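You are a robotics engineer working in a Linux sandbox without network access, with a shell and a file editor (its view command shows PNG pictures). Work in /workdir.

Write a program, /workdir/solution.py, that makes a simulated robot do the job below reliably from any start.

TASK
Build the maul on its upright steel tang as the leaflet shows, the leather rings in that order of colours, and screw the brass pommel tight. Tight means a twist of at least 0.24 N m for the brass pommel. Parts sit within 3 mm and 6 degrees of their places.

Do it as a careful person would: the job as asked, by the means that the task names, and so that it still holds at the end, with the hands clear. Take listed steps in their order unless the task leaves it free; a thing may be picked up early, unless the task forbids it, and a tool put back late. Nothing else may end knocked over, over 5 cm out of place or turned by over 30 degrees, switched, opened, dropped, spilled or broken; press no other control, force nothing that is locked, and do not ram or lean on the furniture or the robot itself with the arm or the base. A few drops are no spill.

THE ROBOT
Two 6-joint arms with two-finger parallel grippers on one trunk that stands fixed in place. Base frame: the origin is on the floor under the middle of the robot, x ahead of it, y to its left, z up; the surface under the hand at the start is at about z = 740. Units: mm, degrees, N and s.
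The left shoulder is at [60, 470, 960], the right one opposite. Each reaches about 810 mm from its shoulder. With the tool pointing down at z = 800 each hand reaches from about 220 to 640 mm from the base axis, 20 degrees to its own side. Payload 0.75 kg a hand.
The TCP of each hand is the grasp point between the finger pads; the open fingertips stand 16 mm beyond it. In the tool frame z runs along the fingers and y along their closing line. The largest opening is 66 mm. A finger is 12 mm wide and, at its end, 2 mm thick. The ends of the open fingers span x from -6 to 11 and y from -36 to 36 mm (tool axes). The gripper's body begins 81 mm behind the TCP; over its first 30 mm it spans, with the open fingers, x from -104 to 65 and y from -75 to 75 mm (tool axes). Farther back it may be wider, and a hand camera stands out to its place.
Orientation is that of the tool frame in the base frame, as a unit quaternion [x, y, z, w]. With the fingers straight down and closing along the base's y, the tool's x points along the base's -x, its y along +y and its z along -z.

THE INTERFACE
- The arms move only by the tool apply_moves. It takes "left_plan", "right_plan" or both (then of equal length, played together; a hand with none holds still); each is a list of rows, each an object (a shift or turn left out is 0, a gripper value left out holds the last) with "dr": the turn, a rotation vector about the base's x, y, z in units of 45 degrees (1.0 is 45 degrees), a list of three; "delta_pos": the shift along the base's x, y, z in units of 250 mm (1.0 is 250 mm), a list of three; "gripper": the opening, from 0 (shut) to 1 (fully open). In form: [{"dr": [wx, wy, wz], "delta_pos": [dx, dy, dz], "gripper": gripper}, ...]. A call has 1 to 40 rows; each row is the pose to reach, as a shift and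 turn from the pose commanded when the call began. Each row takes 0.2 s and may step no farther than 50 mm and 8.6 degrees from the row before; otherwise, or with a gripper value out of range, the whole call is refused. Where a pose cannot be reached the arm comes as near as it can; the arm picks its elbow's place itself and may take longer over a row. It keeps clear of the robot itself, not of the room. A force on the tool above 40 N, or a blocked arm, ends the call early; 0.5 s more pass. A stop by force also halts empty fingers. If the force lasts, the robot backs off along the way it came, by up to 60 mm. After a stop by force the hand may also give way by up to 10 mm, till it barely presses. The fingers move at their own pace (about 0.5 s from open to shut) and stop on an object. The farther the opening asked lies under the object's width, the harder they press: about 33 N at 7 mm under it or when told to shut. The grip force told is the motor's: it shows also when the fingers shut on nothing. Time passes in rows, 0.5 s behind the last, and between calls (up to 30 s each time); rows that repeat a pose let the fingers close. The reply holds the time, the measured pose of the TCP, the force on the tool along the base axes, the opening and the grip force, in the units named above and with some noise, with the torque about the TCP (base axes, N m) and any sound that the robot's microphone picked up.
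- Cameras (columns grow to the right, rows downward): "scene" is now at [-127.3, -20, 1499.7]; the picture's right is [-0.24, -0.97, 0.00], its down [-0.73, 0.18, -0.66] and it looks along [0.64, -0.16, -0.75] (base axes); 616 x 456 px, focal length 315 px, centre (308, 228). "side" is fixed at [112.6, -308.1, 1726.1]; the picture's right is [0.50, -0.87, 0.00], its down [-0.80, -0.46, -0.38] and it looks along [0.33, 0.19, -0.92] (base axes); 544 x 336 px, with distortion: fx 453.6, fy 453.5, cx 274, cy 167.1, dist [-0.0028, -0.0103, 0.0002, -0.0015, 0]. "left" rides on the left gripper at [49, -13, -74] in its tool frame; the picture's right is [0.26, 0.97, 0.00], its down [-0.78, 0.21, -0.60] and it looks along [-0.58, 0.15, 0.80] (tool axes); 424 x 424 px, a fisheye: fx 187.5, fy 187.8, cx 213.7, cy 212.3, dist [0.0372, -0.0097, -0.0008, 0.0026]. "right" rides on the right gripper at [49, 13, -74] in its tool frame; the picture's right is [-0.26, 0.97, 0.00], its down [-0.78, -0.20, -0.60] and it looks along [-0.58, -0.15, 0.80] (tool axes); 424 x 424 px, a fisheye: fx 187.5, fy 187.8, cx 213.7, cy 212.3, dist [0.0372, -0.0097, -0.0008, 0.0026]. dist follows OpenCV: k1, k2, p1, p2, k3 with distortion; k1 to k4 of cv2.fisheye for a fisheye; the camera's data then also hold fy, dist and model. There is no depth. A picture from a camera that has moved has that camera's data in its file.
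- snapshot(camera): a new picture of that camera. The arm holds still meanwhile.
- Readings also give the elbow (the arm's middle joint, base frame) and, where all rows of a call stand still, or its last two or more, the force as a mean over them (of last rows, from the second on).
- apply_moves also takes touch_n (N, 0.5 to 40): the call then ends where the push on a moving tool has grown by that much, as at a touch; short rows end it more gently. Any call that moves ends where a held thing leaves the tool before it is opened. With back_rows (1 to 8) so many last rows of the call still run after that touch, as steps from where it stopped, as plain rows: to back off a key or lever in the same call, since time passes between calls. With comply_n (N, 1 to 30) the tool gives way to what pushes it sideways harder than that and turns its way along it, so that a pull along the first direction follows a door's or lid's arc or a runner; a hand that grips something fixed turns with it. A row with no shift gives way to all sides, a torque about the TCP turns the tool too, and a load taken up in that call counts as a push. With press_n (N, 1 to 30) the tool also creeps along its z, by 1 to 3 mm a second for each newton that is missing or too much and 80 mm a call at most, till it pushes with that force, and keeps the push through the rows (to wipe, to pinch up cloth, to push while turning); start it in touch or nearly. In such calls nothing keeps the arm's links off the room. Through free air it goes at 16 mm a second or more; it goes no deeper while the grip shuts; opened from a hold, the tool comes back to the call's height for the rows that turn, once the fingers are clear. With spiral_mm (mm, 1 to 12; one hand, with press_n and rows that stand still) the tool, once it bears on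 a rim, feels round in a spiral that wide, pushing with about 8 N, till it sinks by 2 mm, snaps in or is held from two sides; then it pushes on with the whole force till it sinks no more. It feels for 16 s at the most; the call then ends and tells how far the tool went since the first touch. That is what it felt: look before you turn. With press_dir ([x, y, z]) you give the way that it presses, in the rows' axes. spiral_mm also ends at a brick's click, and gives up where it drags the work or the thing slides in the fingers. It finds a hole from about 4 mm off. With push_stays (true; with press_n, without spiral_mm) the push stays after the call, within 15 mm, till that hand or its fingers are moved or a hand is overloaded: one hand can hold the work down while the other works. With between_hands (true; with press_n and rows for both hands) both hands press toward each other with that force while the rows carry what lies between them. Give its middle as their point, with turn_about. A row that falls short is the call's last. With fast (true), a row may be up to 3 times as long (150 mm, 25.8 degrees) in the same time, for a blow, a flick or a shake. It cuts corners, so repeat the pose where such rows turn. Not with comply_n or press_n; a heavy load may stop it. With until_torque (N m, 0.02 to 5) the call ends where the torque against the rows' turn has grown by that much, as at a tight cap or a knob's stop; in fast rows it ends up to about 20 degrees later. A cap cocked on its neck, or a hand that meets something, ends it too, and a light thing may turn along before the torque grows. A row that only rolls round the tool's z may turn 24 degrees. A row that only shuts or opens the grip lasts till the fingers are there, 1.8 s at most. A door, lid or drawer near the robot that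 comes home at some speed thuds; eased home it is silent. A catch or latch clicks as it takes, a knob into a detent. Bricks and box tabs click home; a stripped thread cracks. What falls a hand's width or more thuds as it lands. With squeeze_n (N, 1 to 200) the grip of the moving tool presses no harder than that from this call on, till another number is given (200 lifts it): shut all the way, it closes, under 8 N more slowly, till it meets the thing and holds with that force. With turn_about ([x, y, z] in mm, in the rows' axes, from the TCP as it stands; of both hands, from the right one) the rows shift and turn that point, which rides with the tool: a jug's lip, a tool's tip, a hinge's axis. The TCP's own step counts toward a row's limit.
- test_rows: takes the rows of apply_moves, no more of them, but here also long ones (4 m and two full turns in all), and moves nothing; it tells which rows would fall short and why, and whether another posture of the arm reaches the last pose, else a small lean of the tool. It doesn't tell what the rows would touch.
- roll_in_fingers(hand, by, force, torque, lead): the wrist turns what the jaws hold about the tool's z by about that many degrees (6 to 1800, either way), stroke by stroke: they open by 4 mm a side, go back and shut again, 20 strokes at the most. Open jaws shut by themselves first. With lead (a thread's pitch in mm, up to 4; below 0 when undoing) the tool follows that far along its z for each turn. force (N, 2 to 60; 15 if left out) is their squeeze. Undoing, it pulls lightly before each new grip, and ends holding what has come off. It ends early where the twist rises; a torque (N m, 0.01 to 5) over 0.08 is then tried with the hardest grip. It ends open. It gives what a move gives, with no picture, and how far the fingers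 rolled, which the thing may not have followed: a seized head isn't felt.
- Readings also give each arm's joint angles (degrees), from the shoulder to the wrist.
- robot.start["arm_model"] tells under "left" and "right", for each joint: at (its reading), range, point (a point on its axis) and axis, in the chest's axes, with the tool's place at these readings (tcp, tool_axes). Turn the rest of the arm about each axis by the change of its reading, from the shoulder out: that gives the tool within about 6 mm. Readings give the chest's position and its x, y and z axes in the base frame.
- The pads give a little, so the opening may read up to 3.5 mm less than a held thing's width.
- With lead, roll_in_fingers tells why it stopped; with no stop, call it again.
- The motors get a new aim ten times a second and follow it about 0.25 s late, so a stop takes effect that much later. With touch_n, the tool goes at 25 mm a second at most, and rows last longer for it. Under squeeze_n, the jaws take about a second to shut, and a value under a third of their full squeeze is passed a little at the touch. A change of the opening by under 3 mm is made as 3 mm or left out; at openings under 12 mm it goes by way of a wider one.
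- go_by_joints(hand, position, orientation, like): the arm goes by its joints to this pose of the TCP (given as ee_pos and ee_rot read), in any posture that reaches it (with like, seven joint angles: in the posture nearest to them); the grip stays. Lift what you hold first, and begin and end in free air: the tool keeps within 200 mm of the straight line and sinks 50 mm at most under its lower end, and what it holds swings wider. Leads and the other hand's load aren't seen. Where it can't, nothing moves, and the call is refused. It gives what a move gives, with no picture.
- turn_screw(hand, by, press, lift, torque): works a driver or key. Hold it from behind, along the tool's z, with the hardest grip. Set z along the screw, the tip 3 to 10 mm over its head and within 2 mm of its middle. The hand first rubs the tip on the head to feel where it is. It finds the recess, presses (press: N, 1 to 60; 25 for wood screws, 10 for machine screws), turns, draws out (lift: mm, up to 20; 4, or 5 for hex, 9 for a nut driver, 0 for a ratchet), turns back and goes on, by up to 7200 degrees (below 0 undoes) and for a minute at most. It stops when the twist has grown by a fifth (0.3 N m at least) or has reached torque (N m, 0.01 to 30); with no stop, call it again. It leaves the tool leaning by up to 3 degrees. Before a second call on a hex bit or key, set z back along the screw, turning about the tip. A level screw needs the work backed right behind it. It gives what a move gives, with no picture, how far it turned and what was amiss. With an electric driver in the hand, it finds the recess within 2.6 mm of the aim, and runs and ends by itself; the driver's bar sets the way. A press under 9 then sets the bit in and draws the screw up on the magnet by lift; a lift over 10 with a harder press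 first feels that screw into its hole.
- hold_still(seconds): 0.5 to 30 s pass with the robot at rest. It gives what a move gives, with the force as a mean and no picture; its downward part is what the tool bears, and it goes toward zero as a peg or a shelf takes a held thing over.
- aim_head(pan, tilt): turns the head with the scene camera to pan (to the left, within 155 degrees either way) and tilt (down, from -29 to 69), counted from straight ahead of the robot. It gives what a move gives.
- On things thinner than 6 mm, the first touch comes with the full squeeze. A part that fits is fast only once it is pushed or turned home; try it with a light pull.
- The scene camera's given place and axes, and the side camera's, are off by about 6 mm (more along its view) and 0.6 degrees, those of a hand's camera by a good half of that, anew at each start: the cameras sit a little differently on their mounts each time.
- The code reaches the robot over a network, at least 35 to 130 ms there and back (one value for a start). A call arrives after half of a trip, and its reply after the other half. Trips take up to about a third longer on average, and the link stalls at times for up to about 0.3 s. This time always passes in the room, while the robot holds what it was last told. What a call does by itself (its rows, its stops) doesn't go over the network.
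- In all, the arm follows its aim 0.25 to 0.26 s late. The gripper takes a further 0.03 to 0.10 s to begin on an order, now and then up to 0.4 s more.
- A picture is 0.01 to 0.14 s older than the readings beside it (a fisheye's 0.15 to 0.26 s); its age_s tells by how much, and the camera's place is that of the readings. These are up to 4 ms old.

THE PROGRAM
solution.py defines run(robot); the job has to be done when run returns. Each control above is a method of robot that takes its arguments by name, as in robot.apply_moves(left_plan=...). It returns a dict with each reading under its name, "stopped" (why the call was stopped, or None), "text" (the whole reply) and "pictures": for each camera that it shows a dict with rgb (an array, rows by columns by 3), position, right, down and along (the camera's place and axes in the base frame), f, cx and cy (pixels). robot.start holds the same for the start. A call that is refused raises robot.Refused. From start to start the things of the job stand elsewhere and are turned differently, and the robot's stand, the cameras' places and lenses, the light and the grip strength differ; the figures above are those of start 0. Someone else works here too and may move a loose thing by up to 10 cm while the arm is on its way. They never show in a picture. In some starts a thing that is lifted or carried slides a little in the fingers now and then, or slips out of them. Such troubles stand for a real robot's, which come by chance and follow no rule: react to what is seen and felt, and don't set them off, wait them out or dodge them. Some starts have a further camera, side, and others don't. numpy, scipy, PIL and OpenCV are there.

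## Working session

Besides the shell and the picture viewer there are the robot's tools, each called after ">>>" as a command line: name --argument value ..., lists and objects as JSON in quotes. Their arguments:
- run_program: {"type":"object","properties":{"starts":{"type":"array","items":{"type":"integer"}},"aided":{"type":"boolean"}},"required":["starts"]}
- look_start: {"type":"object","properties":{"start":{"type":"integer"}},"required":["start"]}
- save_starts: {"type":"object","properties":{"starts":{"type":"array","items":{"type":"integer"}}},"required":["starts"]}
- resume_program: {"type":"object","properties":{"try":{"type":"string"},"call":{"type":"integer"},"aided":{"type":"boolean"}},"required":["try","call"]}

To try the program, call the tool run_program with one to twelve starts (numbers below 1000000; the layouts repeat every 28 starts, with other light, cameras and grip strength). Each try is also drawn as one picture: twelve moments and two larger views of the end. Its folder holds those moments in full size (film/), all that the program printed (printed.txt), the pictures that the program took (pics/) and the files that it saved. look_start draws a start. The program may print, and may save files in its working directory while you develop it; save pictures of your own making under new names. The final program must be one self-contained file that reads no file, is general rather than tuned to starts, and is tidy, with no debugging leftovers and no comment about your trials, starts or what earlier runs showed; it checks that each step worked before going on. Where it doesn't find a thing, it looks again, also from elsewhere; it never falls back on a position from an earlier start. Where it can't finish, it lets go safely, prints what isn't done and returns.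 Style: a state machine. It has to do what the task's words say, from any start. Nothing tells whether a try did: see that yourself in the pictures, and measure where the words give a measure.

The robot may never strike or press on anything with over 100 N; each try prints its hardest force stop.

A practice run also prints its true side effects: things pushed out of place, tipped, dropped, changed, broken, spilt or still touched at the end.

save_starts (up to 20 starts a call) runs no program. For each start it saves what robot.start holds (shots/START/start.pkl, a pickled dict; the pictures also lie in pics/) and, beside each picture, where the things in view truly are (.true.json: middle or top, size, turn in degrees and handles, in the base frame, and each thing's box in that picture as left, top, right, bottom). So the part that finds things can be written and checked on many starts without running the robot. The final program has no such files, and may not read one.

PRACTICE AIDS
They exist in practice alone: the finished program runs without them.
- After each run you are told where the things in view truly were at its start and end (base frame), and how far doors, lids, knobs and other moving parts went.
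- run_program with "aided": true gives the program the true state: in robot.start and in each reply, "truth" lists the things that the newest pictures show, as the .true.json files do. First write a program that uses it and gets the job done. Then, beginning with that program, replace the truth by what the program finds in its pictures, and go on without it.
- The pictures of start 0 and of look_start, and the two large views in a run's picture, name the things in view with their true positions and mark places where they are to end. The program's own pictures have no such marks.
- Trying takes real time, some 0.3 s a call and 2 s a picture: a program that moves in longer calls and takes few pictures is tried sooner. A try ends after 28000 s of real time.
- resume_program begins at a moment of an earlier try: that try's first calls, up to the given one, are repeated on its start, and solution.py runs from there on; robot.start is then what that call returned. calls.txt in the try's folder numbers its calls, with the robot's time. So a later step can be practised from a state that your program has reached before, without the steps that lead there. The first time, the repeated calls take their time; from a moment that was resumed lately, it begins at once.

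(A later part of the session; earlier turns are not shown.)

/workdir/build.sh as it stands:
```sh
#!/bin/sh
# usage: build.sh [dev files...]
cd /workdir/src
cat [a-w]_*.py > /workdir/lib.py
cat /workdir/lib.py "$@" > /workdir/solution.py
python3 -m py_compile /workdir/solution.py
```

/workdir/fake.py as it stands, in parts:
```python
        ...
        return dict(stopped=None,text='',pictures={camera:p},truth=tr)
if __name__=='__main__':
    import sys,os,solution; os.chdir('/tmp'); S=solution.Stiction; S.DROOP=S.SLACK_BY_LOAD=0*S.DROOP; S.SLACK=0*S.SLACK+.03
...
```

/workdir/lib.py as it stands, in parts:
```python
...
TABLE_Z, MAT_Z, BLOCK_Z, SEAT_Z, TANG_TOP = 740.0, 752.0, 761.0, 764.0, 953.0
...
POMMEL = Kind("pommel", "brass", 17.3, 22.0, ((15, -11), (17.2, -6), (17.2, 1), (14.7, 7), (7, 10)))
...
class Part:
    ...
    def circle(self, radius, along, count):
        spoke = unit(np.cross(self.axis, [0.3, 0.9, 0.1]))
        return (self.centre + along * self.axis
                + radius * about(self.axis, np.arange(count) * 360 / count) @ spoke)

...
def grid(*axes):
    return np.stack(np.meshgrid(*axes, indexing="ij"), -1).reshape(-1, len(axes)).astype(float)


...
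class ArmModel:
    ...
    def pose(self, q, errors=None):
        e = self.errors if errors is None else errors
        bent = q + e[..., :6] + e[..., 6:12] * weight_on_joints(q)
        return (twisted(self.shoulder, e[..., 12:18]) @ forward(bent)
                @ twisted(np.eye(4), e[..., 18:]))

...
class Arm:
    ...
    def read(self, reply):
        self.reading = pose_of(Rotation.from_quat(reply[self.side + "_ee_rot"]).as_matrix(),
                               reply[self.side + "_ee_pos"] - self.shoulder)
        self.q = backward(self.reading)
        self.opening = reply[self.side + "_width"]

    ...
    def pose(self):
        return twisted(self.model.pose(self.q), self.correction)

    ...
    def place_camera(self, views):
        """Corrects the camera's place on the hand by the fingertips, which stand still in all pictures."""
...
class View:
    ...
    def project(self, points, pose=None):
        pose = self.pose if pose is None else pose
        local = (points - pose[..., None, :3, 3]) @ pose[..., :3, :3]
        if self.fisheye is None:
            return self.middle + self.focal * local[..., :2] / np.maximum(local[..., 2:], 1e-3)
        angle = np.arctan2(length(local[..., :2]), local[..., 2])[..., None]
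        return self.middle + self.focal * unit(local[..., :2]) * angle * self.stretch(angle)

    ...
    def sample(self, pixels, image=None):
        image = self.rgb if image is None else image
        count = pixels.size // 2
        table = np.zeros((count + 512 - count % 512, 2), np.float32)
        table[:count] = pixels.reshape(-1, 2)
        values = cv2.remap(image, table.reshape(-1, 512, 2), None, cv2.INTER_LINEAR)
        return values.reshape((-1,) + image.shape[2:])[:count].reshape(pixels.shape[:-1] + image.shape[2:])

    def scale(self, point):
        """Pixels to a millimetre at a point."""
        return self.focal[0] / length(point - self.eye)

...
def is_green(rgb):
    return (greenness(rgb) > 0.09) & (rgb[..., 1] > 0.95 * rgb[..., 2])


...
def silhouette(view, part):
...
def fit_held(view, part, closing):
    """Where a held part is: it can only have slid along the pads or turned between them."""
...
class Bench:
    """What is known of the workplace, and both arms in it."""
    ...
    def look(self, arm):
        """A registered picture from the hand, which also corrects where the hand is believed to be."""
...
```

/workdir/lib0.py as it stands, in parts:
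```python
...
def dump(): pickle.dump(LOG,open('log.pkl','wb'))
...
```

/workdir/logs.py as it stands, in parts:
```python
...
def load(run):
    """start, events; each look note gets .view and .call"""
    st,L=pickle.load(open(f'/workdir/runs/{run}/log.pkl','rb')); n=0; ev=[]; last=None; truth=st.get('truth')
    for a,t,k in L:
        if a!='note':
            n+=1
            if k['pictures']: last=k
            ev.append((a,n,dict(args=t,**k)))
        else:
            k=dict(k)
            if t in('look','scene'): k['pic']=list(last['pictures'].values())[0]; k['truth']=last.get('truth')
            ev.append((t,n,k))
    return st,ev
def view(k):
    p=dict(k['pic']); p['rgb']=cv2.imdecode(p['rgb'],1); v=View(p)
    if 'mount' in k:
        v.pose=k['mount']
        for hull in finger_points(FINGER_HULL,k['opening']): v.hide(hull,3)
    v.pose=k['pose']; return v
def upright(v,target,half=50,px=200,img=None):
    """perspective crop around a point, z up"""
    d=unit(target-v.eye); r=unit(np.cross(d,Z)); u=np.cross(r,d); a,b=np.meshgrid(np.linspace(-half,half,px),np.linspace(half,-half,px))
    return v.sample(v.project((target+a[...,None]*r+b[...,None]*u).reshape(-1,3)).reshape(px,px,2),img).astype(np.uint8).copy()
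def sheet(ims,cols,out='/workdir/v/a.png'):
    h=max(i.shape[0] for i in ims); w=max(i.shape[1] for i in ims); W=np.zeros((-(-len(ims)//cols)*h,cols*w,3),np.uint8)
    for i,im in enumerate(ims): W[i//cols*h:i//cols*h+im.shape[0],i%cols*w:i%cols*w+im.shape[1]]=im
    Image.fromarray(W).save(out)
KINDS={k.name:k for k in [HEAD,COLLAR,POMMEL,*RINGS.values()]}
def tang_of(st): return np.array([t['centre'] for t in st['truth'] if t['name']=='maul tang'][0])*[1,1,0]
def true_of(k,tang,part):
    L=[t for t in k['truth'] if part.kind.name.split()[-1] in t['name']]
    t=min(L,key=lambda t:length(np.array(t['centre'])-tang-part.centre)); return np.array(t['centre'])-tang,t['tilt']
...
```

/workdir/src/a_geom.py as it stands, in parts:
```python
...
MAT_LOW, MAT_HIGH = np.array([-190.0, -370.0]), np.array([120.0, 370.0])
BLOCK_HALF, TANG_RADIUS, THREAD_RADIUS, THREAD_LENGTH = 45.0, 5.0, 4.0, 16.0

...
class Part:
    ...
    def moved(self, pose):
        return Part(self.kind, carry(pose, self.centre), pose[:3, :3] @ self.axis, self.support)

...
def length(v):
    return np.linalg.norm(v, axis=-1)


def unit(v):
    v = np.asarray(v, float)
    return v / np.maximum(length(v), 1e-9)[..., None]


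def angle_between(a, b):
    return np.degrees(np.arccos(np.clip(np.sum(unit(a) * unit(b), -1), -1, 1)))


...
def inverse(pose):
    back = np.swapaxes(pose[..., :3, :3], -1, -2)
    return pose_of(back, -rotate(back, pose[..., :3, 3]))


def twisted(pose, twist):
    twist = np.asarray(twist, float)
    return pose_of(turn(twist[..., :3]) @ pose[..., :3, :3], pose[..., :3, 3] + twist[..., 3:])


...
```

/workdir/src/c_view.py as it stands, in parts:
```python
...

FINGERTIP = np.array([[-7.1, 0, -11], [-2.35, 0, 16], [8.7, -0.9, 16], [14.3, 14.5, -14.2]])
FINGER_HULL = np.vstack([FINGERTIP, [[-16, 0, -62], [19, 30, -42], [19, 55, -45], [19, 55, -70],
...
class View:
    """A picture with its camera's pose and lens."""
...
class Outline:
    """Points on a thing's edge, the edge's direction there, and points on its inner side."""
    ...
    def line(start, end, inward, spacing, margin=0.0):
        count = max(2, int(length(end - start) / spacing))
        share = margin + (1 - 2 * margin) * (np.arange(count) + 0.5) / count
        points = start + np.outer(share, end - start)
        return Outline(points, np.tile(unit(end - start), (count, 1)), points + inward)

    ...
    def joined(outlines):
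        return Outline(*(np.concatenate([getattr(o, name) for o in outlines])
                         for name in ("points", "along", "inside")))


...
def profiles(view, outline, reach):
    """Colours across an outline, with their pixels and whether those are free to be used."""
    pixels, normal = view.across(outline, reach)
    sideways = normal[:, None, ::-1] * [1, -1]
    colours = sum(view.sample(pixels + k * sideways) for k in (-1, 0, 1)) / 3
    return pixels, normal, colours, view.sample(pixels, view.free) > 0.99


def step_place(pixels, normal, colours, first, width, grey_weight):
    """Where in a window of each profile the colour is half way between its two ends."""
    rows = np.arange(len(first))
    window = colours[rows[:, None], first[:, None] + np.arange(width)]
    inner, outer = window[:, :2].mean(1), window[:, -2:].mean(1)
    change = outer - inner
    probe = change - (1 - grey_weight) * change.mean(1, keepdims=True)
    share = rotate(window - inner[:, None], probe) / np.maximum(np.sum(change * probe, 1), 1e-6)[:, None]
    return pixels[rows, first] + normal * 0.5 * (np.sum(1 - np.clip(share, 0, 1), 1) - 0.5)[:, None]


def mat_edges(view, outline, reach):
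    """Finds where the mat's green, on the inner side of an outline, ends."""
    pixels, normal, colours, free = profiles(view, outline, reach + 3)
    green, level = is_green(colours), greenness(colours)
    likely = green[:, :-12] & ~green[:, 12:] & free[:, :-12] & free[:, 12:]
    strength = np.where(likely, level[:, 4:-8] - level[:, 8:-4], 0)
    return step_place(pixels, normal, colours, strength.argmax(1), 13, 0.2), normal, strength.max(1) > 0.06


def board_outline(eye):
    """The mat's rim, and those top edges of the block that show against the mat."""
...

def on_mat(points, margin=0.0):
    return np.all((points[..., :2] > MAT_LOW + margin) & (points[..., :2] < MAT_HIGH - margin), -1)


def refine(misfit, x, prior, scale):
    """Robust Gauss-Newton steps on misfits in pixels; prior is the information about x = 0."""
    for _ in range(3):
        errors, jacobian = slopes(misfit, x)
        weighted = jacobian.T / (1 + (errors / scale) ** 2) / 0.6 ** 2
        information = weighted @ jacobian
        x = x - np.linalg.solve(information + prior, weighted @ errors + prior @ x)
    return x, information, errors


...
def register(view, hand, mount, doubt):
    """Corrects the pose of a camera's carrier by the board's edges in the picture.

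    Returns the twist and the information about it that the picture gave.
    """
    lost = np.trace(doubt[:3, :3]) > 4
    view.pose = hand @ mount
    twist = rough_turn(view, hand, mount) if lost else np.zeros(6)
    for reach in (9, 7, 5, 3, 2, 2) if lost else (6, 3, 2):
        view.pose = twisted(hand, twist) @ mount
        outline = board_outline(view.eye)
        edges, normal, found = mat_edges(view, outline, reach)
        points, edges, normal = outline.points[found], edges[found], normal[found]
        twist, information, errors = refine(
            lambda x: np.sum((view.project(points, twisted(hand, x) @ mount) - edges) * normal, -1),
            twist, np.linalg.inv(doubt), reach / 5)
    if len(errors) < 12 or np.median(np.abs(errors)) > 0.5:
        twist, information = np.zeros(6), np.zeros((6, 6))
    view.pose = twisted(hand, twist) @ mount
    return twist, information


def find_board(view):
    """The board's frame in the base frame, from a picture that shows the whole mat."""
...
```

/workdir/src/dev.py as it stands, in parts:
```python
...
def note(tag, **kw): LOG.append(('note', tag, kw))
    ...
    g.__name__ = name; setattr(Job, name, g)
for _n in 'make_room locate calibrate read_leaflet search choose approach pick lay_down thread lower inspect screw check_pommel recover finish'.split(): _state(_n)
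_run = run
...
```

View /workdir/v/a.png

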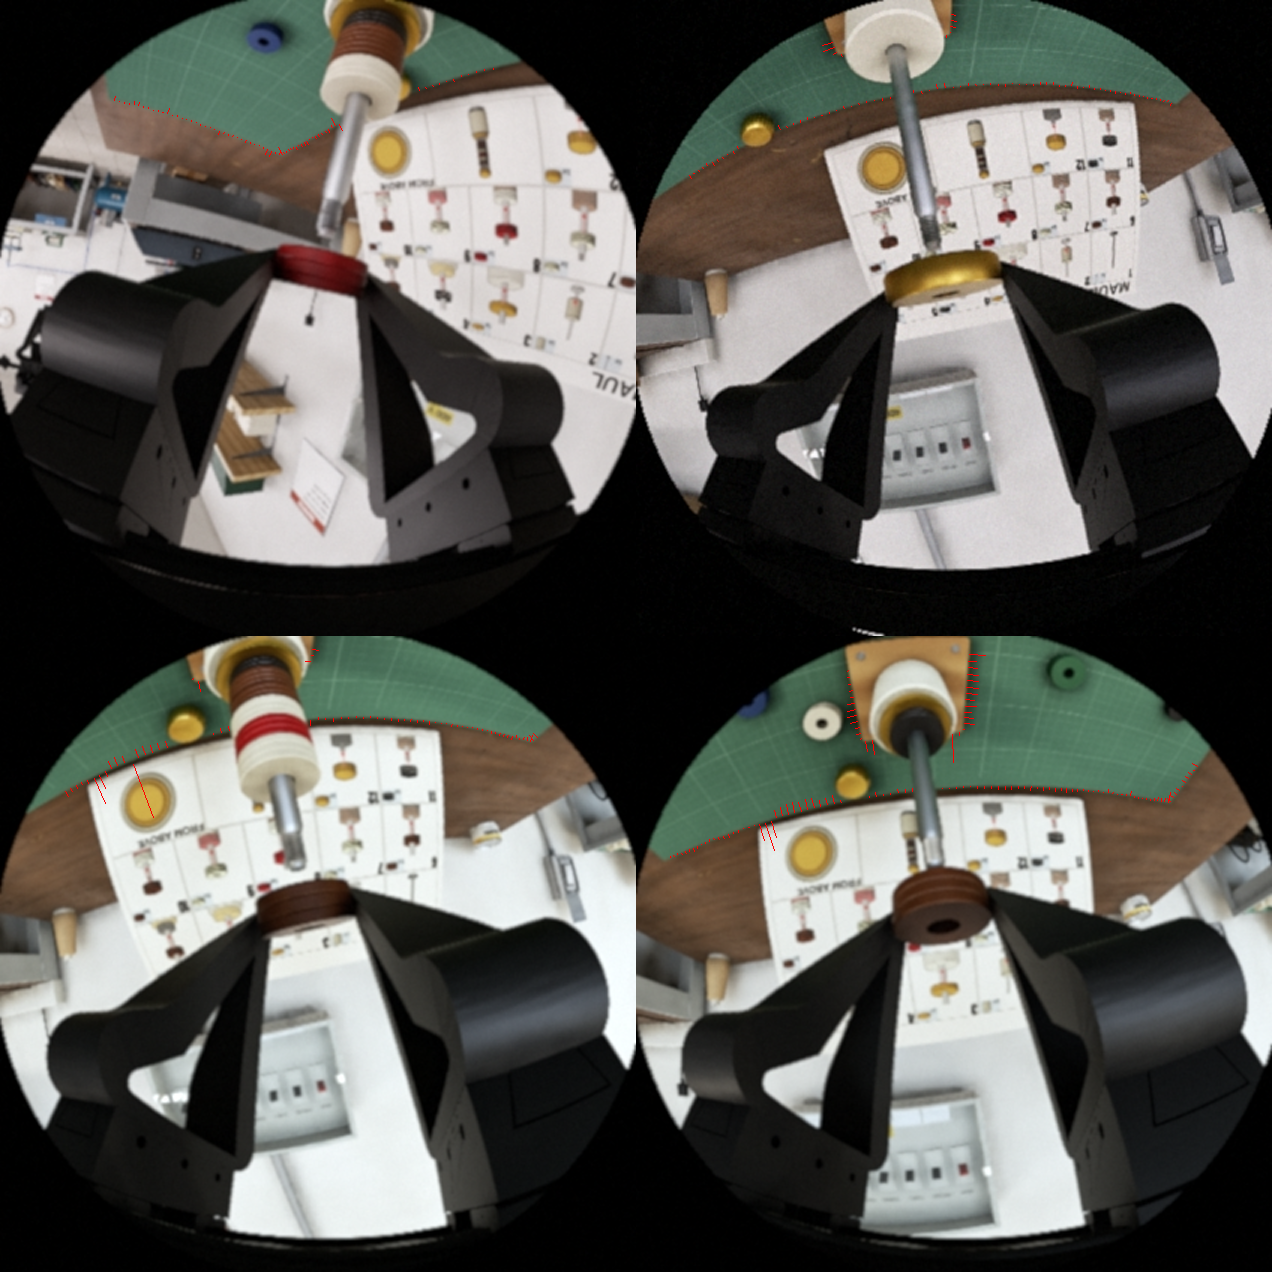

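```bash
cd /workdir; cat > /tmp/a.py <<'E'
import sys; sys.path.insert(0,'/workdir')
from logs import *
xs=np.arange(-200,130,.6); ys=np.arange(-380,380,.6); G=grid(xs,ys,[MAT_Z]); ims=[]
for run in ('013_start20','013_start21'):
    st,ev=load(run); acc=np.zeros(len(G)); W=np.zeros(len(G))+1e-9
    for t,n,k in ev:
        if t=='look' and not k['held']:
            v=view(k); px=v.project(G); c=v.sample(px); lg=np.log(v.rgb[...,0]+10); hp=lg-cv2.medianBlur(lg,5)
            w=(v.sample(px,v.free)>.99)*is_green(c)*np.minimum(v.scale(G),1.5)**4; acc+=w*np.clip(v.sample(px,hp),-.3,.3); W+=w
    A=(acc/W).reshape(len(xs),len(ys)); ims.append(np.repeat(np.clip(60+A*1500,0,255).astype(np.uint8)[::-1,::-1,None],3,2))
    for prof,ax in ((A.mean(1),xs),(A.mean(0),ys)):
        i=np.flatnonzero((prof==cv2.dilate(prof,np.ones((9,1)))[:,0])&(prof>.02)); print([(round(ax[j]+.3*(prof[j+1]-prof[j-1])/(2*prof[j]-prof[j+1]-prof[j-1]),1),round(prof[j],2)) for j in i])
sheet(ims,1)
E
python3 /tmp/a.py | sed 's/np.float64//g'
```

```text
[((-170.1), (0.04)), ((-160.2), (0.04)), ((-150.2), (0.04)), ((-140.2), (0.04)), ((-130.3), (0.16)), ((-120.3), (0.04)), ((-110.4), (0.04)), ((-100.4), (0.03)), ((-89.9), (0.02)), ((-80.2), (0.1)), ((-69.9), (0.03)), ((-59.6), (0.03)), ((-50.1), (0.03)), ((-30.3), (0.06)), ((-0.3), (0.02)), ((19.9), (0.08)), ((30.3), (0.03)), ((39.9), (0.02)), ((50.0), (0.02)), ((59.9), (0.03)), ((70.0), (0.12)), ((80.0), (0.03)), ((89.9), (0.03)), ((99.9), (0.03)), ((119.0), (0.04))]
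[((-368.9), (0.04)), ((-360.2), (0.03)), ((-350.1), (0.02)), ((-330.1), (0.03)), ((-299.1), (0.03)), ((-289.0), (0.02)), ((-278.8), (0.06)), ((-239.9), (0.02)), ((-229.9), (0.09)), ((-180.3), (0.09)), ((-170.2), (0.03)), ((-130.6), (0.05)), ((-110.2), (0.03)), ((-100.2), (0.03)), ((-80.3), (0.04)), ((-60.0), (0.03)), ((-50.5), (0.03)), ((-30.3), (0.05)), ((9.5), (0.02)), ((19.6), (0.06)), ((59.8), (0.02)), ((70.0), (0.1)), ((80.1), (0.02)), ((119.7), (0.05)), ((170.1), (0.05)), ((180.2), (0.02)), ((190.2), (0.03)), ((200.3), (0.03)), ((220.5), (0.05)), ((250.0), (0.03)), ((270.3), (0.05)), ((320.1), (0.07))]
[((-170.0), (0.02)), ((-160.2), (0.02)), ((-150.2), (0.02)), ((-140.1), (0.02)), ((-130.2), (0.08)), ((-120.2), (0.02)), ((-80.2), (0.07)), ((-30.2), (0.04)), ((20.1), (0.06)), ((70.0), (0.07)), ((118.4), (0.03))]
[((-350.2), (0.02)), ((-330.2), (0.03)), ((-300.3), (0.03)), ((-290.2), (0.02)), ((-280.2), (0.06)), ((-250.5), (0.02)), ((-240.5), (0.02)), ((-230.4), (0.08)), ((-180.4), (0.06)), ((-130.6), (0.02)), ((-80.2), (0.03)), ((-29.8), (0.03)), ((20.0), (0.04)), ((69.9), (0.07)), ((119.7), (0.05)), ((320.2), (0.05)), ((368.3), (0.05))]
```

View /workdir/v/a.png

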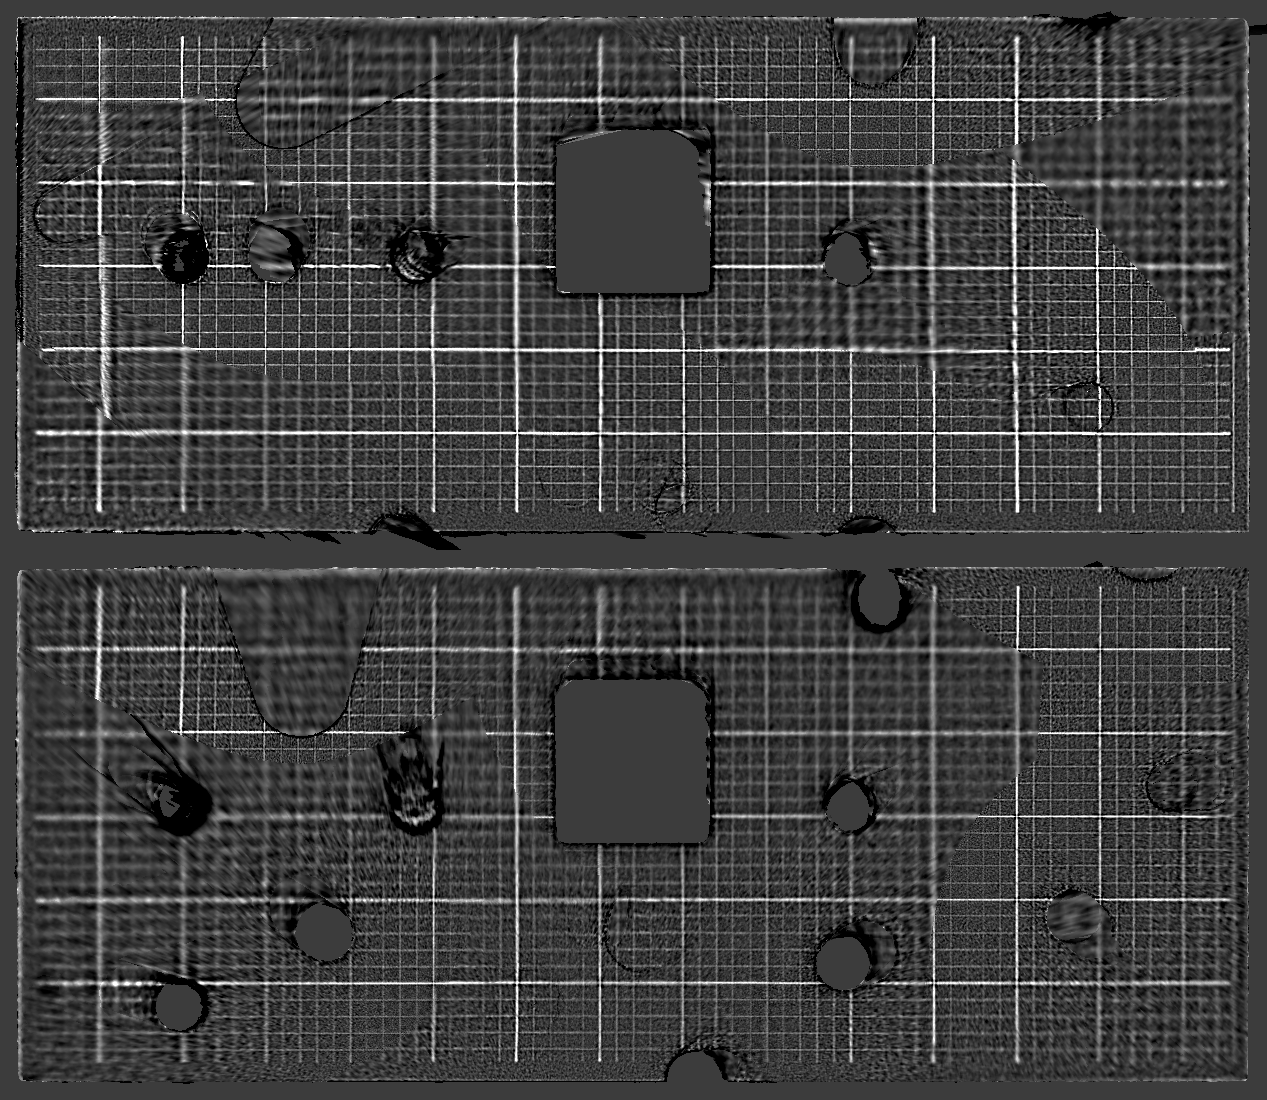

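```bash
cd /workdir; python3 - <<'E'
s=open('src/c_view.py').read()
old=s[s.index("def on_mat("):s.index("def refine(")]
s=s.replace("def on_mat(", '''def mat_lines(view, reach):
    """Points of the mat's bold grid lines, the pixels at which they show, and their normals there."""
    lines = Outline.joined(
        [Outline.line(np.r_[x, -360, MAT_Z], np.r_[x, 360, MAT_Z], GRID_PITCH * X, 10) for x in GRID_X]
        + [Outline.line(np.r_[-180, y, MAT_Z], np.r_[110, y, MAT_Z], GRID_PITCH * Y, 10) for y in GRID_Y])
    pixels, normal, colours, free = profiles(view, lines, reach + 3)
    light = np.log(colours.sum(-1) + 10)
    ridge = light[:, 5:-5] - (light[:, :-10] + light[:, 10:]) / 2
    rows, top = np.arange(len(ridge)), ridge[:, 1:-1].argmax(1) + 1
    before, peak, after = (ridge[rows, top + k] for k in (-1, 0, 1))
    offset = (after - before) / np.maximum(4 * peak - 2 * before - 2 * after, 1e-6)
    apart = np.abs(np.sum((view.project(lines.inside) - view.project(lines.points)) * normal, 1))
    found = ((is_green(colours) & free).all(1) & (apart > 2 * reach + 6) & (peak > 0.025) & (np.abs(offset) <= 0.5)
             & (np.abs(light[rows, top] - light[rows, top + 10]) < peak + 0.03))
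    return lines.points[found], (pixels[rows, top + 5] + normal * offset[:, None] / 2)[found], normal[found]


def on_mat(''')
s=s.replace('''def mat_edges(view, outline, reach):
    """Finds where the mat's green, on the inner side of an outline, ends."""
''','''def mat_edges(view, reach):
    """Points of the board's outline, the pixels at which the green ends there, and their normals."""
    outline = board_outline(view.eye)
''').replace('''    return step_place(pixels, normal, colours, strength.argmax(1), 13, 0.2), normal, strength.max(1) > 0.06
''','''    found = strength.max(1) > 0.06
    edges = step_place(pixels, normal, colours, strength.argmax(1), 13, 0.2)
    return outline.points[found], edges[found], normal[found]
''')
s=s.replace('''        outline = board_outline(view.eye)
        edges, normal, found = mat_edges(view, outline, reach)
        points, edges, normal = outline.points[found], edges[found], normal[found]
        twist, information, errors = refine(
            lambda x: np.sum((view.project(points, twisted(hand, x) @ mount) - edges) * normal, -1),
            twist, np.linalg.inv(doubt), reach / 5)
''','''        edges, lines = mat_edges(view, reach), mat_lines(view, reach)
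        points, pixels, normal = map(np.concatenate, zip(edges, lines))
        normal = normal * np.r_[np.full(len(edges[0]), W_EDGE), np.full(len(lines[0]), W_LINE)][:, None]
        twist, information, errors = refine(
            lambda x: np.sum((view.project(points, twisted(hand, x) @ mount) - pixels) * normal, -1),
            twist, np.linalg.inv(doubt), reach / 5)
''').replace("FINGERTIP = np","W_EDGE, W_LINE = 1.0, 1.0\nFINGERTIP = np",1)
open('src/c_view.py','w').write(s)
s=open('src/a_geom.py').read()
s=s.replace("BLOCK_HALF, TANG_RADIUS","GRID_PITCH = 50\nGRID_X, GRID_Y = range(-130, 100, GRID_PITCH), range(-330, 350, GRID_PITCH)\nBLOCK_HALF, TANG_RADIUS",1)
open('src/a_geom.py','w').write(s)
E
sh build.sh dev.py
cat > replay.py <<'E'
"""Replays the looks of logged runs through the current registration; prints errors of held parts against the truth."""
import sys,lib,glob,os
from logs import *
class Dummy:
    def __init__(s,st): s.start=st
    def snapshot(s,camera): return dict(pictures={camera:s.pic})
def decode(k): p=dict(k['pic']); p['rgb']=cv2.imdecode(p['rgb'],1); return p
def replay(run,hook=None):
    st,ev=load(run); tang=tang_of(st); R=Dummy(st); b=lib.Bench(R); arms={a.side:a for a in b.arms}; views={s:[] for s in arms}; out=[]; state=None
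    for t,n,k in ev:
        if t=='state': state=k['name']
        if t=='scene':
            board=View(decode(k)); v=View(decode(k)); B=find_board(v); b.card=k['card']
            for a in b.arms: a.model.shoulder=inverse(B)@a.model.shoulder
        if t=='look':
            a=arms[k['side']]; a.q=k['q']; a.opening=k['opening']; a.held=k['held']; R.pic=decode(k); v=b.look(a); look=k; v.note=k; v.n=n; v.state=state
            if state=='calibrate':
                views[a.side].append(v)
                if len(views[a.side])>=3 and not a.mount_known: a.place_camera(views[a.side])
            if hook: hook(b,a,v,tang)
        if t=='held' and state=='thread':
            p=Part(KINDS[k['part'][0]],*k['part'][1:]); M=v.pose@inverse(look['pose']); tr,tilt=true_of(look,tang,p)
            f=lib.fit_held(v,p.moved(M),M[:3,:3]@k['closing']); d=unit((f.centre-v.eye)*[1,1,0]); e=f.centre-tr
            out.append((run,n,p.kind.name,e@d,e@np.cross(Z,d),e[2],angle_between(f.centre-v.eye,-Z),f.support))
    return out
def one(a): 
    for k,v in a[1].items(): exec('lib.%s=%r'%(k,v))
    return replay(a[0])
def table(runs,**kw):
    from multiprocessing import Pool
    with Pool(2) as P: return sum(P.map(one,[(r,kw) for r in runs]),[])
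def show(T,detail=False):
    for name in ('ring','head','collar','pommel'):
        E=np.array([t[3:6] for t in T if name in t[2] and length(np.array(t[3:6]))<15])
        if len(E): print('  %-6s n%3d mean'%(name,len(E)),E.mean(0).round(2).tolist(),'sd',E.std(0).round(2).tolist(),'max',abs(E).max(0))
    if detail:
        for r in sorted({t[0] for t in T}):
            E=np.array([t[3:6] for t in T if t[0]==r and 'ring' in t[2]])
            if len(E): print('   ',r,E.mean(0),E.std(0))
RUNS=lambda p:[os.path.basename(d) for d in sorted(glob.glob('/workdir/runs/'+p))]
if __name__=='__main__':
    runs=RUNS(sys.argv[1])
    for a in sys.argv[2:] or ['']:
        print(a); show(table(runs,**eval('dict(%s)'%a)),True)
E
export OMP_NUM_THREADS=1 OPENBLAS_NUM_THREADS=1; time python3 replay.py '013_*' W_LINE=0.0 W_LINE=1.0 'W_LINE=1.0,W_EDGE=0.4'
```

```text
W_LINE=0.0
  ring   n 75 mean [1.34, -0.2, -1.32] sd [1.34, 0.57, 0.95] max [6.5 2.1 3.2]
  head   n 12 mean [0.54, 0.22, 0.01] sd [1.05, 0.48, 0.49] max [2.2 1.2 0.8]
  collar n 25 mean [6.17, 0.42, -2.08] sd [4.98, 0.47, 1.07] max [14.2  1.3  4. ]
  pommel n 31 mean [-3.13, 0.08, 0.85] sd [0.82, 0.48, 0.75] max [4.6 1.  2.1]
    013_start1 [ 0.9  0.1 -1.9] [0.6 0.5 0.4]
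    013_start14 [ 2.6 -0.3 -2.3] [1.6 0.5 0.7]
    013_start20 [ 0.5  0.  -0.3] [0.6 0.4 0.7]
    013_start21 [ 1.  -0.3 -1. ] [0.4 0.4 0.7]
    013_start22 [ 1.8 -1.  -0.9] [1.4 0.8 0.6]
    013_start26 [ 1.4 -0.4 -0.8] [1.7 0.5 0.5]
W_LINE=1.0
  ring   n 75 mean [1.68, 0.13, -0.56] sd [1.2, 0.53, 0.62] max [6.4 1.3 1.9]
  head   n 12 mean [0.62, 0.53, -0.12] sd [0.69, 0.39, 0.38] max [1.6 1.1 0.9]
  collar n 25 mean [6.45, 0.72, -1.74] sd [4.86, 0.6, 1.24] max [14.2  1.8  3.8]
  pommel n 31 mean [-2.6, 0.05, 0.71] sd [0.93, 0.68, 0.81] max [4.2 1.4 2.4]
    013_start1 [ 1.7  0.4 -0.7] [0.6 0.5 0.4]
    013_start14 [ 2.7  0.4 -0.8] [1.5 0.5 0.5]
    013_start20 [ 0.8  0.1 -0.2] [0.6 0.5 0.7]
    013_start21 [ 1.3 -0.2 -0.4] [0.5 0.4 0.7]
    013_start22 [ 1.6 -0.5 -0.7] [0.9 0.2 0.5]
    013_start26 [ 1.7 -0.  -0.5] [1.5 0.5 0.5]
W_LINE=1.0,W_EDGE=0.4
  ring   n 75 mean [1.49, 0.2, -0.39] sd [1.22, 0.49, 0.6] max [6.3 1.3 1.8]
  head   n 12 mean [0.51, 0.53, 0.02] sd [0.67, 0.41, 0.39] max [1.4 1.1 0.7]
  collar n 25 mean [6.35, 0.81, -1.63] sd [4.89, 0.6, 1.3] max [14.2  1.9  3.7]
  pommel n 31 mean [-2.58, 0.19, 0.86] sd [0.91, 0.6, 0.81] max [4.1 1.3 2.5]
    013_start1 [ 1.5  0.4 -0.5] [0.6 0.5 0.4]
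    013_start14 [ 2.5  0.4 -0.6] [1.6 0.5 0.6]
    013_start20 [ 0.6  0.3 -0.1] [0.7 0.4 0.7]
    013_start21 [ 1.1 -0.  -0.2] [0.5 0.4 0.7]
    013_start22 [ 1.5 -0.4 -0.5] [0.9 0.2 0.5]
    013_start26 [ 1.5  0.1 -0.3] [1.5 0.4 0.5]
real	0m45.264s
user	1m10.730s
sys	0m1.024s
```

```bash
cd /workdir; export OMP_NUM_THREADS=1 OPENBLAS_NUM_THREADS=1; python3 - <<'E'
s=open('replay.py').read()
s=s.replace("        if t=='state': state=k['name']\n","        if t=='state': state=k['name']; count=0\n")
s=s.replace("angle_between(f.centre-v.eye,-Z),f.support))","angle_between(f.centre-v.eye,-Z),f.support,count,(p.moved(M).centre-tr)@d,(p.moved(M).centre-tr)[2],tilt,angle_between(f.axis,Z))); count+=1")
open('replay.py','w').write(s)
E
cat > /tmp/a.py <<'E'
import sys; sys.path.insert(0,'/workdir')
from replay import *
T=table(RUNS('013_*'),W_EDGE=.5)
for t in T:
    if t[8]==0: print('\n%s %3d %-6s v%d prior %.1f %.1f |'%(t[0][9:],t[1],t[2][:6],t[6],t[9],t[10]),end='')
    print(' (%.1f %.1f t%d/%d s%.1f)'%(t[3],t[5],t[11],t[12],t[7]),end='')
E
python3 /tmp/a.py
```

```text
0  49 pommel v65 prior -2.4 1.1 | (-1.9 0.8 t0/1 s0.9) (-1.2 -0.0 t1/0 s0.9) (-0.7 0.1 t1/0 s0.9) (-0.6 -0.1 t1/1 s0.9)
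1  50 head   v79 prior 0.2 -0.1 | (0.4 0.0 t0/0 s0.7) (0.7 0.5 t1/0 s0.7)
1  90 collar v66 prior 0.4 -0.9 | (1.1 -0.7 t0/1 s1.0) (2.2 -0.3 t1/0 s1.0)
1 112 black  v62 prior 0.4 -0.9 | (2.1 -0.7 t1/1 s1.0) (1.8 -0.5 t1/0 s1.0)
1 141 brown  v60 prior 0.0 2.3 | (1.7 -0.5 t3/1 s1.0) (2.2 -0.4 t2/0 s0.9)
1 167 brown  v62 prior 0.7 -0.7 | (1.9 -0.6 t0/1 s1.0) (1.4 -0.5 t2/1 s1.0)
1 191 white  v61 prior 0.5 -0.7 | (0.3 -0.2 t1/1 s0.8) (1.0 -0.4 t1/0 s0.9)
1 218 red ri v61 prior 1.0 0.7 | (2.1 -0.2 t0/1 s1.0) (1.6 -0.9 t1/0 s1.0)
1 244 white  v61 prior 0.3 1.2 | (0.5 0.5 t0/1 s0.9) (0.5 -0.6 t1/0 s0.8)
1 269 brown  v63 prior 1.0 -0.8 | (1.8 -0.1 t1/0 s1.0) (1.9 -0.8 t1/0 s0.9)
1 297 black  v61 prior 0.6 -0.6 | (1.4 -0.9 t0/1 s1.0) (2.0 -1.4 t1/0 s1.0) (1.7 -0.4 t1/2 s1.0) (2.1 -1.2 t1/0 s1.0)
13  50 pommel v64 prior -1.2 0.7 | (-3.1 1.4 t1/1 s0.9) (-2.8 1.0 t0/0 s1.0) (-3.0 0.6 t6/9 s0.8) (-3.0 0.8 t3/1 s0.7) (-2.2 -1.4 t3/10 s0.6) (-1.4 -0.7 t14/2 s0.6)
14  50 head   v78 prior 0.1 -1.0 | (1.0 -0.3 t1/0 s0.5) (0.9 0.2 t0/0 s0.6)
14  74 collar v65 prior 1.2 0.1 | (2.2 -0.7 t0/1 s1.0) (2.9 0.4 t1/0 s1.0)
14  98 black  v60 prior 0.3 1.9 | (2.6 0.3 t3/0 s1.0) (2.3 -1.0 t1/0 s1.0)
14 126 brown  v61 prior 0.8 -0.3 | (1.7 -1.0 t0/1 s1.0) (2.2 -0.9 t1/0 s0.9)
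14 151 brown  v61 prior 0.9 -0.6 | (1.6 -0.6 t0/1 s1.0) (1.6 -1.2 t2/0 s1.0)
14 177 white  v61 prior 0.0 0.1 | (0.9 0.0 t0/0 s0.8) (1.4 -0.2 t0/0 s0.8)
14 204 red ri v60 prior 1.9 0.7 | (1.9 -0.9 t4/4 s1.0) (2.3 -0.9 t1/0 s1.0)
14 230 white  v62 prior 0.4 -0.9 | (0.6 -0.6 t0/0 s0.8) (1.2 0.5 t0/0 s0.8)
14 258 brown  v80 prior 2.1 -0.3 | (4.5 -1.2 t1/0 s0.4) (6.4 -1.4 t1/6 s1.0)
14 288 black  v76 prior 1.1 1.2 | (5.6 -0.2 t1/2 s0.9) (3.7 -1.3 t2/1 s0.9)
18  69 pommel v68 prior -0.9 0.8 | (-3.2 2.2 t0/2 s0.8) (-4.1 1.8 t2/1 s0.8) (-3.2 -1.0 t8/11 s0.5)
18 100 pommel v68 prior -1.6 2.2 | (-3.1 2.5 t0/0 s0.9) (-3.2 1.0 t1/1 s0.8) (-3.9 0.9 t2/3 s0.6) (-3.7 1.0 t3/1 s0.6)
19  52 pommel v64 prior -1.0 -0.2 | (-2.1 1.2 t0/1 s1.0) (-2.1 0.8 t1/1 s1.0) (-2.1 1.2 t2/1 s1.0) (-2.4 1.4 t2/0 s1.0) (-2.2 0.7 t2/0 s0.9) (-2.1 1.2 t2/0 s0.9)
2  52 pommel v65 prior -1.9 1.1 | (-3.2 1.7 t1/0 s1.0) (-2.3 1.2 t1/1 s0.9) (-2.6 0.9 t3/2 s0.9) (-2.7 0.9 t1/0 s0.9) (-3.7 1.3 t2/1 s0.9) (-4.1 0.8 t2/0 s0.9)
20  50 head   v81 prior -0.6 0.2 | (-0.4 -0.2 t1/0 s0.7) (-0.8 -0.7 t1/0 s0.7)
20  80 collar v66 prior 0.6 -0.5 | (1.8 -0.1 t0/0 s1.0) (1.8 -0.4 t0/0 s1.0)
20 105 black  v62 prior 1.0 -1.5 | (1.1 -0.6 t0/0 s1.0) (1.3 -0.9 t1/0 s1.0)
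20 132 brown  v62 prior 1.2 0.1 | (1.1 -0.2 t1/1 s1.0) (1.4 -0.3 t0/0 s1.0)
20 158 brown  v62 prior -0.4 -0.6 | (0.8 -0.1 t1/1 s1.0) (1.5 -0.9 t1/0 s1.0)
20 183 white  v63 prior -0.5 -1.2 | (0.5 -0.1 t3/3 s0.7) (0.1 -0.1 t0/0 s0.7)
20 206 red ri v85 prior 0.1 1.0 | (-0.1 1.8 t1/0 s0.8) (-0.7 -0.0 t0/1 s0.8)
20 234 white  v62 prior -1.5 -1.3 | (0.2 -0.7 t1/0 s0.7) (0.3 -0.2 t0/0 s0.6)
20 298 brown  v62 prior 1.8 0.3 | (1.5 0.7 t1/0 s1.0)
21  50 head   v84 prior -1.0 0.7 | (-0.1 0.7 t0/1 s0.9) (0.2 0.1 t1/0 s0.9)
21  74 collar v82 prior -1.4 0.4 | (3.1 -0.6 t2/0 s0.9) (5.3 -3.1 t3/5 s0.9) (7.2 -2.3 t8/0 s0.8) (9.3 -2.4 t8/0 s0.9) (10.1 -2.9 t8/0 s0.9) (10.5 -2.6 t8/0 s0.9) (11.1 -2.6 t8/0 s0.9) (12.6 -3.7 t8/0 s0.9) (12.5 -3.5 t8/0 s0.9) (13.4 -2.7 t8/0 s0.9) (13.3 -3.1 t7/0 s0.9) (13.6 -2.6 t8/0 s0.9) (15.0 -2.9 t7/0 s0.9) (14.2 -3.6 t7/0 s0.9)
21 165 collar v67 prior 0.4 0.4 | (1.6 -0.2 t180/0 s1.0) (1.8 -0.5 t179/0 s1.0)
21 192 black  v64 prior 0.8 1.4 | (1.8 1.5 t0/0 s1.0) (2.3 -0.8 t0/0 s1.0)
21 226 brown  v63 prior 0.7 -0.3 | (1.3 -0.3 t0/1 s1.0) (1.0 -0.5 t1/0 s1.0)
21 255 brown  v63 prior 1.0 -1.0 | (1.2 -0.7 t0/1 s1.0) (1.3 -1.0 t1/0 s1.0)
21 281 white  v64 prior 0.1 0.2 | (0.8 0.3 t2/1 s0.8) (1.1 -0.7 t1/0 s0.7)
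21 305 red ri v73 prior 0.9 -0.4 | (1.0 0.6 t1/1 s0.8) (0.7 0.2 t1/0 s0.8)
21 327 white  v64 prior 0.3 -0.3 | (0.8 -0.0 t0/1 s0.7) (0.8 -0.9 t1/0 s0.7)
22  50 head   v78 prior 0.3 -0.5 | (1.5 0.2 t1/0 s0.5) (1.1 -0.2 t1/0 s0.6)
22  76 collar v65 prior 1.8 -0.4 | (2.1 -0.7 t0/0 s1.0) (1.5 -1.0 t0/0 s1.0)
22 100 black  v61 prior 3.3 -1.4 | (0.9 0.4 t1/0 s1.0) (0.8 -0.3 t1/0 s1.0)
22 122 brown  v60 prior 1.0 -0.2 | (1.0 -0.6 t0/0 s1.0) (0.9 -0.7 t0/0 s1.0)
22 152 brown  v82 prior 1.6 -0.8 | (2.5 -1.4 t0/3 s0.9) (3.1 -0.6 t3/0 s0.9)
26  68 head   v79 prior 0.6 -0.8 | (0.9 -0.5 t2/1 s0.6) (1.4 0.2 t1/0 s0.6)
26  93 collar v66 prior 0.8 0.3 | (2.1 -0.5 t1/0 s0.9) (2.4 -0.9 t0/0 s0.9)
26 117 black  v63 prior 0.1 0.6 | (1.5 0.0 t0/0 s0.9) (1.5 -0.8 t1/0 s0.9)
26 139 brown  v62 prior -1.1 1.2 | (0.8 -0.4 t1/0 s1.0) (1.3 -0.3 t1/0 s1.0)
26 162 brown  v63 prior -0.5 -0.2 | (0.9 -0.1 t1/0 s0.9) (1.0 0.1 t1/0 s0.9)
26 187 white  v63 prior -0.3 -0.4 | (-0.1 -0.4 t0/0 s0.7) (-0.0 0.4 t0/0 s0.7)
26 210 red ri v85 prior 0.3 -1.4 | (3.8 -1.2 t1/1 s0.9) (5.1 -1.0 t0/3 s1.0)
5  49 pommel v73 prior -1.8 0.6 | (-1.2 0.1 t1/3 s0.7) (-1.3 -0.4 t2/0 s0.7)
```

```bash
cd /workdir; export OMP_NUM_THREADS=1 OPENBLAS_NUM_THREADS=1; python3 - <<'E'
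s=open('src/c_view.py').read()
s=s.replace("    window = colours[rows[:, None], first[:, None] + np.arange(width)]\n","    window = colours[rows[:, None], first[:, None] + np.arange(width)] ** GAMMA\n").replace("W_EDGE, W_LINE = 1.0, 1.0","W_EDGE, W_LINE, GAMMA = 0.6, 1.0, 1.0")
open('src/c_view.py','w').write(s)
s=open('replay.py').read()
s=s.replace("if name in t[2] and length","if name in t[2] and t[8]==0 and length")
open('replay.py','w').write(s)
E
sh build.sh dev.py; python3 replay.py '013_*' GAMMA=1.0 GAMMA=2.2 GAMMA=2.2,W_LINE=0.0
```

```text
GAMMA=1.0
  ring   n 37 mean [1.51, 0.27, -0.27] sd [1.15, 0.49, 0.68] max [5.7 1.3 1.8]
  head   n  6 mean [0.56, 0.54, -0.06] sd [0.65, 0.4, 0.38] max [1.5 1.1 0.6]
  collar n  7 mean [2.04, 0.58, -0.54] sd [0.56, 0.58, 0.25] max [3.2 1.4 0.8]
  pommel n  7 mean [-2.54, 0.46, 1.38] sd [0.75, 0.52, 0.76] max [3.2 1.4 2.5]
    013_start1 [ 1.6  0.4 -0.6] [0.6 0.5 0.4]
    013_start14 [ 2.6  0.4 -0.7] [1.6 0.5 0.6]
    013_start20 [ 0.7  0.2 -0.2] [0.7 0.5 0.7]
    013_start21 [ 1.2 -0.1 -0.2] [0.5 0.4 0.7]
    013_start22 [ 1.6 -0.4 -0.6] [0.9 0.2 0.5]
    013_start26 [ 1.6  0.  -0.4] [1.5 0.4 0.5]
GAMMA=2.2
  ring   n 37 mean [0.65, 0.27, 0.02] sd [0.91, 0.45, 0.79] max [4.4 1.1 2.5]
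  head   n  6 mean [0.09, 0.49, 0.04] sd [0.56, 0.39, 0.31] max [0.7 0.9 0.6]
  collar n  7 mean [1.39, 0.58, -0.63] sd [0.82, 0.53, 1.02] max [3.1 1.6 3.1]
  pommel n  7 mean [-3.62, 0.52, 1.9] sd [0.91, 0.37, 0.95] max [5.2 1.1 3.5]
    013_start1 [ 0.6  0.3 -0.2] [0.4 0.4 0.4]
    013_start14 [ 1.6  0.3 -0.5] [1.4 0.5 0.7]
    013_start20 [0.1 0.3 0.2] [0.5 0.4 0.6]
    013_start21 [ 0.5 -0.   0.1] [0.4 0.4 0.7]
    013_start22 [ 0.7 -0.3 -0.2] [0.9 0.2 0.6]
    013_start26 [ 0.9  0.1 -0.2] [1.4 0.4 0.8]
GAMMA=2.2,W_LINE=0.0
  ring   n 37 mean [0.82, 0.08, -0.05] sd [1.04, 0.56, 1.0] max [4.7 1.6 3. ]
  head   n  6 mean [0.13, 0.59, 0.41] sd [1.0, 0.59, 0.51] max [1.3 1.5 1.1]
  collar n  7 mean [1.11, 0.51, -0.41] sd [0.75, 0.35, 0.96] max [2.2 1.1 2.2]
  pommel n  7 mean [-3.6, 0.53, 2.48] sd [0.72, 0.29, 0.97] max [4.8 1.  3.9]
    013_start1 [ 0.2  0.1 -0.4] [0.4 0.4 0.4]
    013_start14 [ 2.1 -0.1 -1.2] [1.2 0.5 0.7]
    013_start20 [0.2 0.2 0.7] [0.4 0.3 0.6]
    013_start21 [ 0.6 -0.1  0.2] [0.3 0.4 0.7]
    013_start22 [ 1.3 -0.6  0.1] [1.3 0.7 0.6]
    013_start26 [ 1.1 -0.1 -0.2] [1.5 0.6 1. ]
```

```bash
cd /workdir; export OMP_NUM_THREADS=1 OPENBLAS_NUM_THREADS=1; sed -i 's/GAMMA = 0.6, 1.0, 1.0/GAMMA = 0.6, 1.0, 2.2/' src/c_view.py; sh build.sh dev.py; cat > /tmp/views.py <<'E'
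# caches all re-registered views with the truth
import sys; sys.path.insert(0,'/workdir')
from replay import *
def job(run):
    out=[]
    def hook(b,a,v,tang): out.append(dict(run=run,n=v.n,state=v.state,pic=v.note['pic'],pose=v.pose,mount=a.mount,opening=a.opening,held=a.held,side=a.side,card=b.card,hand=a.pose,truth=[(t['name'],np.array(t['centre'])-tang,t['tilt'],t['yaw']) for t in v.note['truth']]))
    replay(run,hook); return out
if __name__=='__main__':
    from multiprocessing import Pool
    with Pool(2) as P: V=sum(P.map(job,RUNS(sys.argv[1])),[])
    pickle.dump(V,open('/tmp/views.pkl','wb')); print(len(V))
E
python3 /tmp/views.py '013_*'; cat > /tmp/a.py <<'E'
import sys; sys.path.insert(0,'/workdir')
from logs import *
V=pickle.load(open('/tmp/views.pkl','rb')); C=[]
for k in V:
    for nm,c,tilt,yaw in k['truth']:
        if 'pommel' in nm and tilt<2 and length(c-k['pose'][:3,3])<135: C.append((angle_between(c-k['pose'][:3,3],-Z),k,c))
C.sort(key=lambda x:x[0]); print(len(C)); ims=[]
for a,k,c in [C[int(i)] for i in np.linspace(0,len(C)-1,12)]:
    v=view(k); p=Part(POMMEL,c,Z); im=upright(v,c,26,312); d=unit(c-v.eye); r=unit(np.cross(d,Z)); u=np.cross(r,d)
    for q in silhouette(v,p).points:
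        w=q-v.eye; w=w/(w@d)*length(c-v.eye); cv2.circle(im,(int(156+6*w@r),int(156-6*w@u)),1,(255,0,0),-1)
    cv2.putText(im,'%s %d %s'%(k['run'][9:],a,k['state']),(3,14),0,.5,(0,0,255)); ims.append(im)
sheet(ims,4)
E
python3 /tmp/a.py
```

```text
629
48
```

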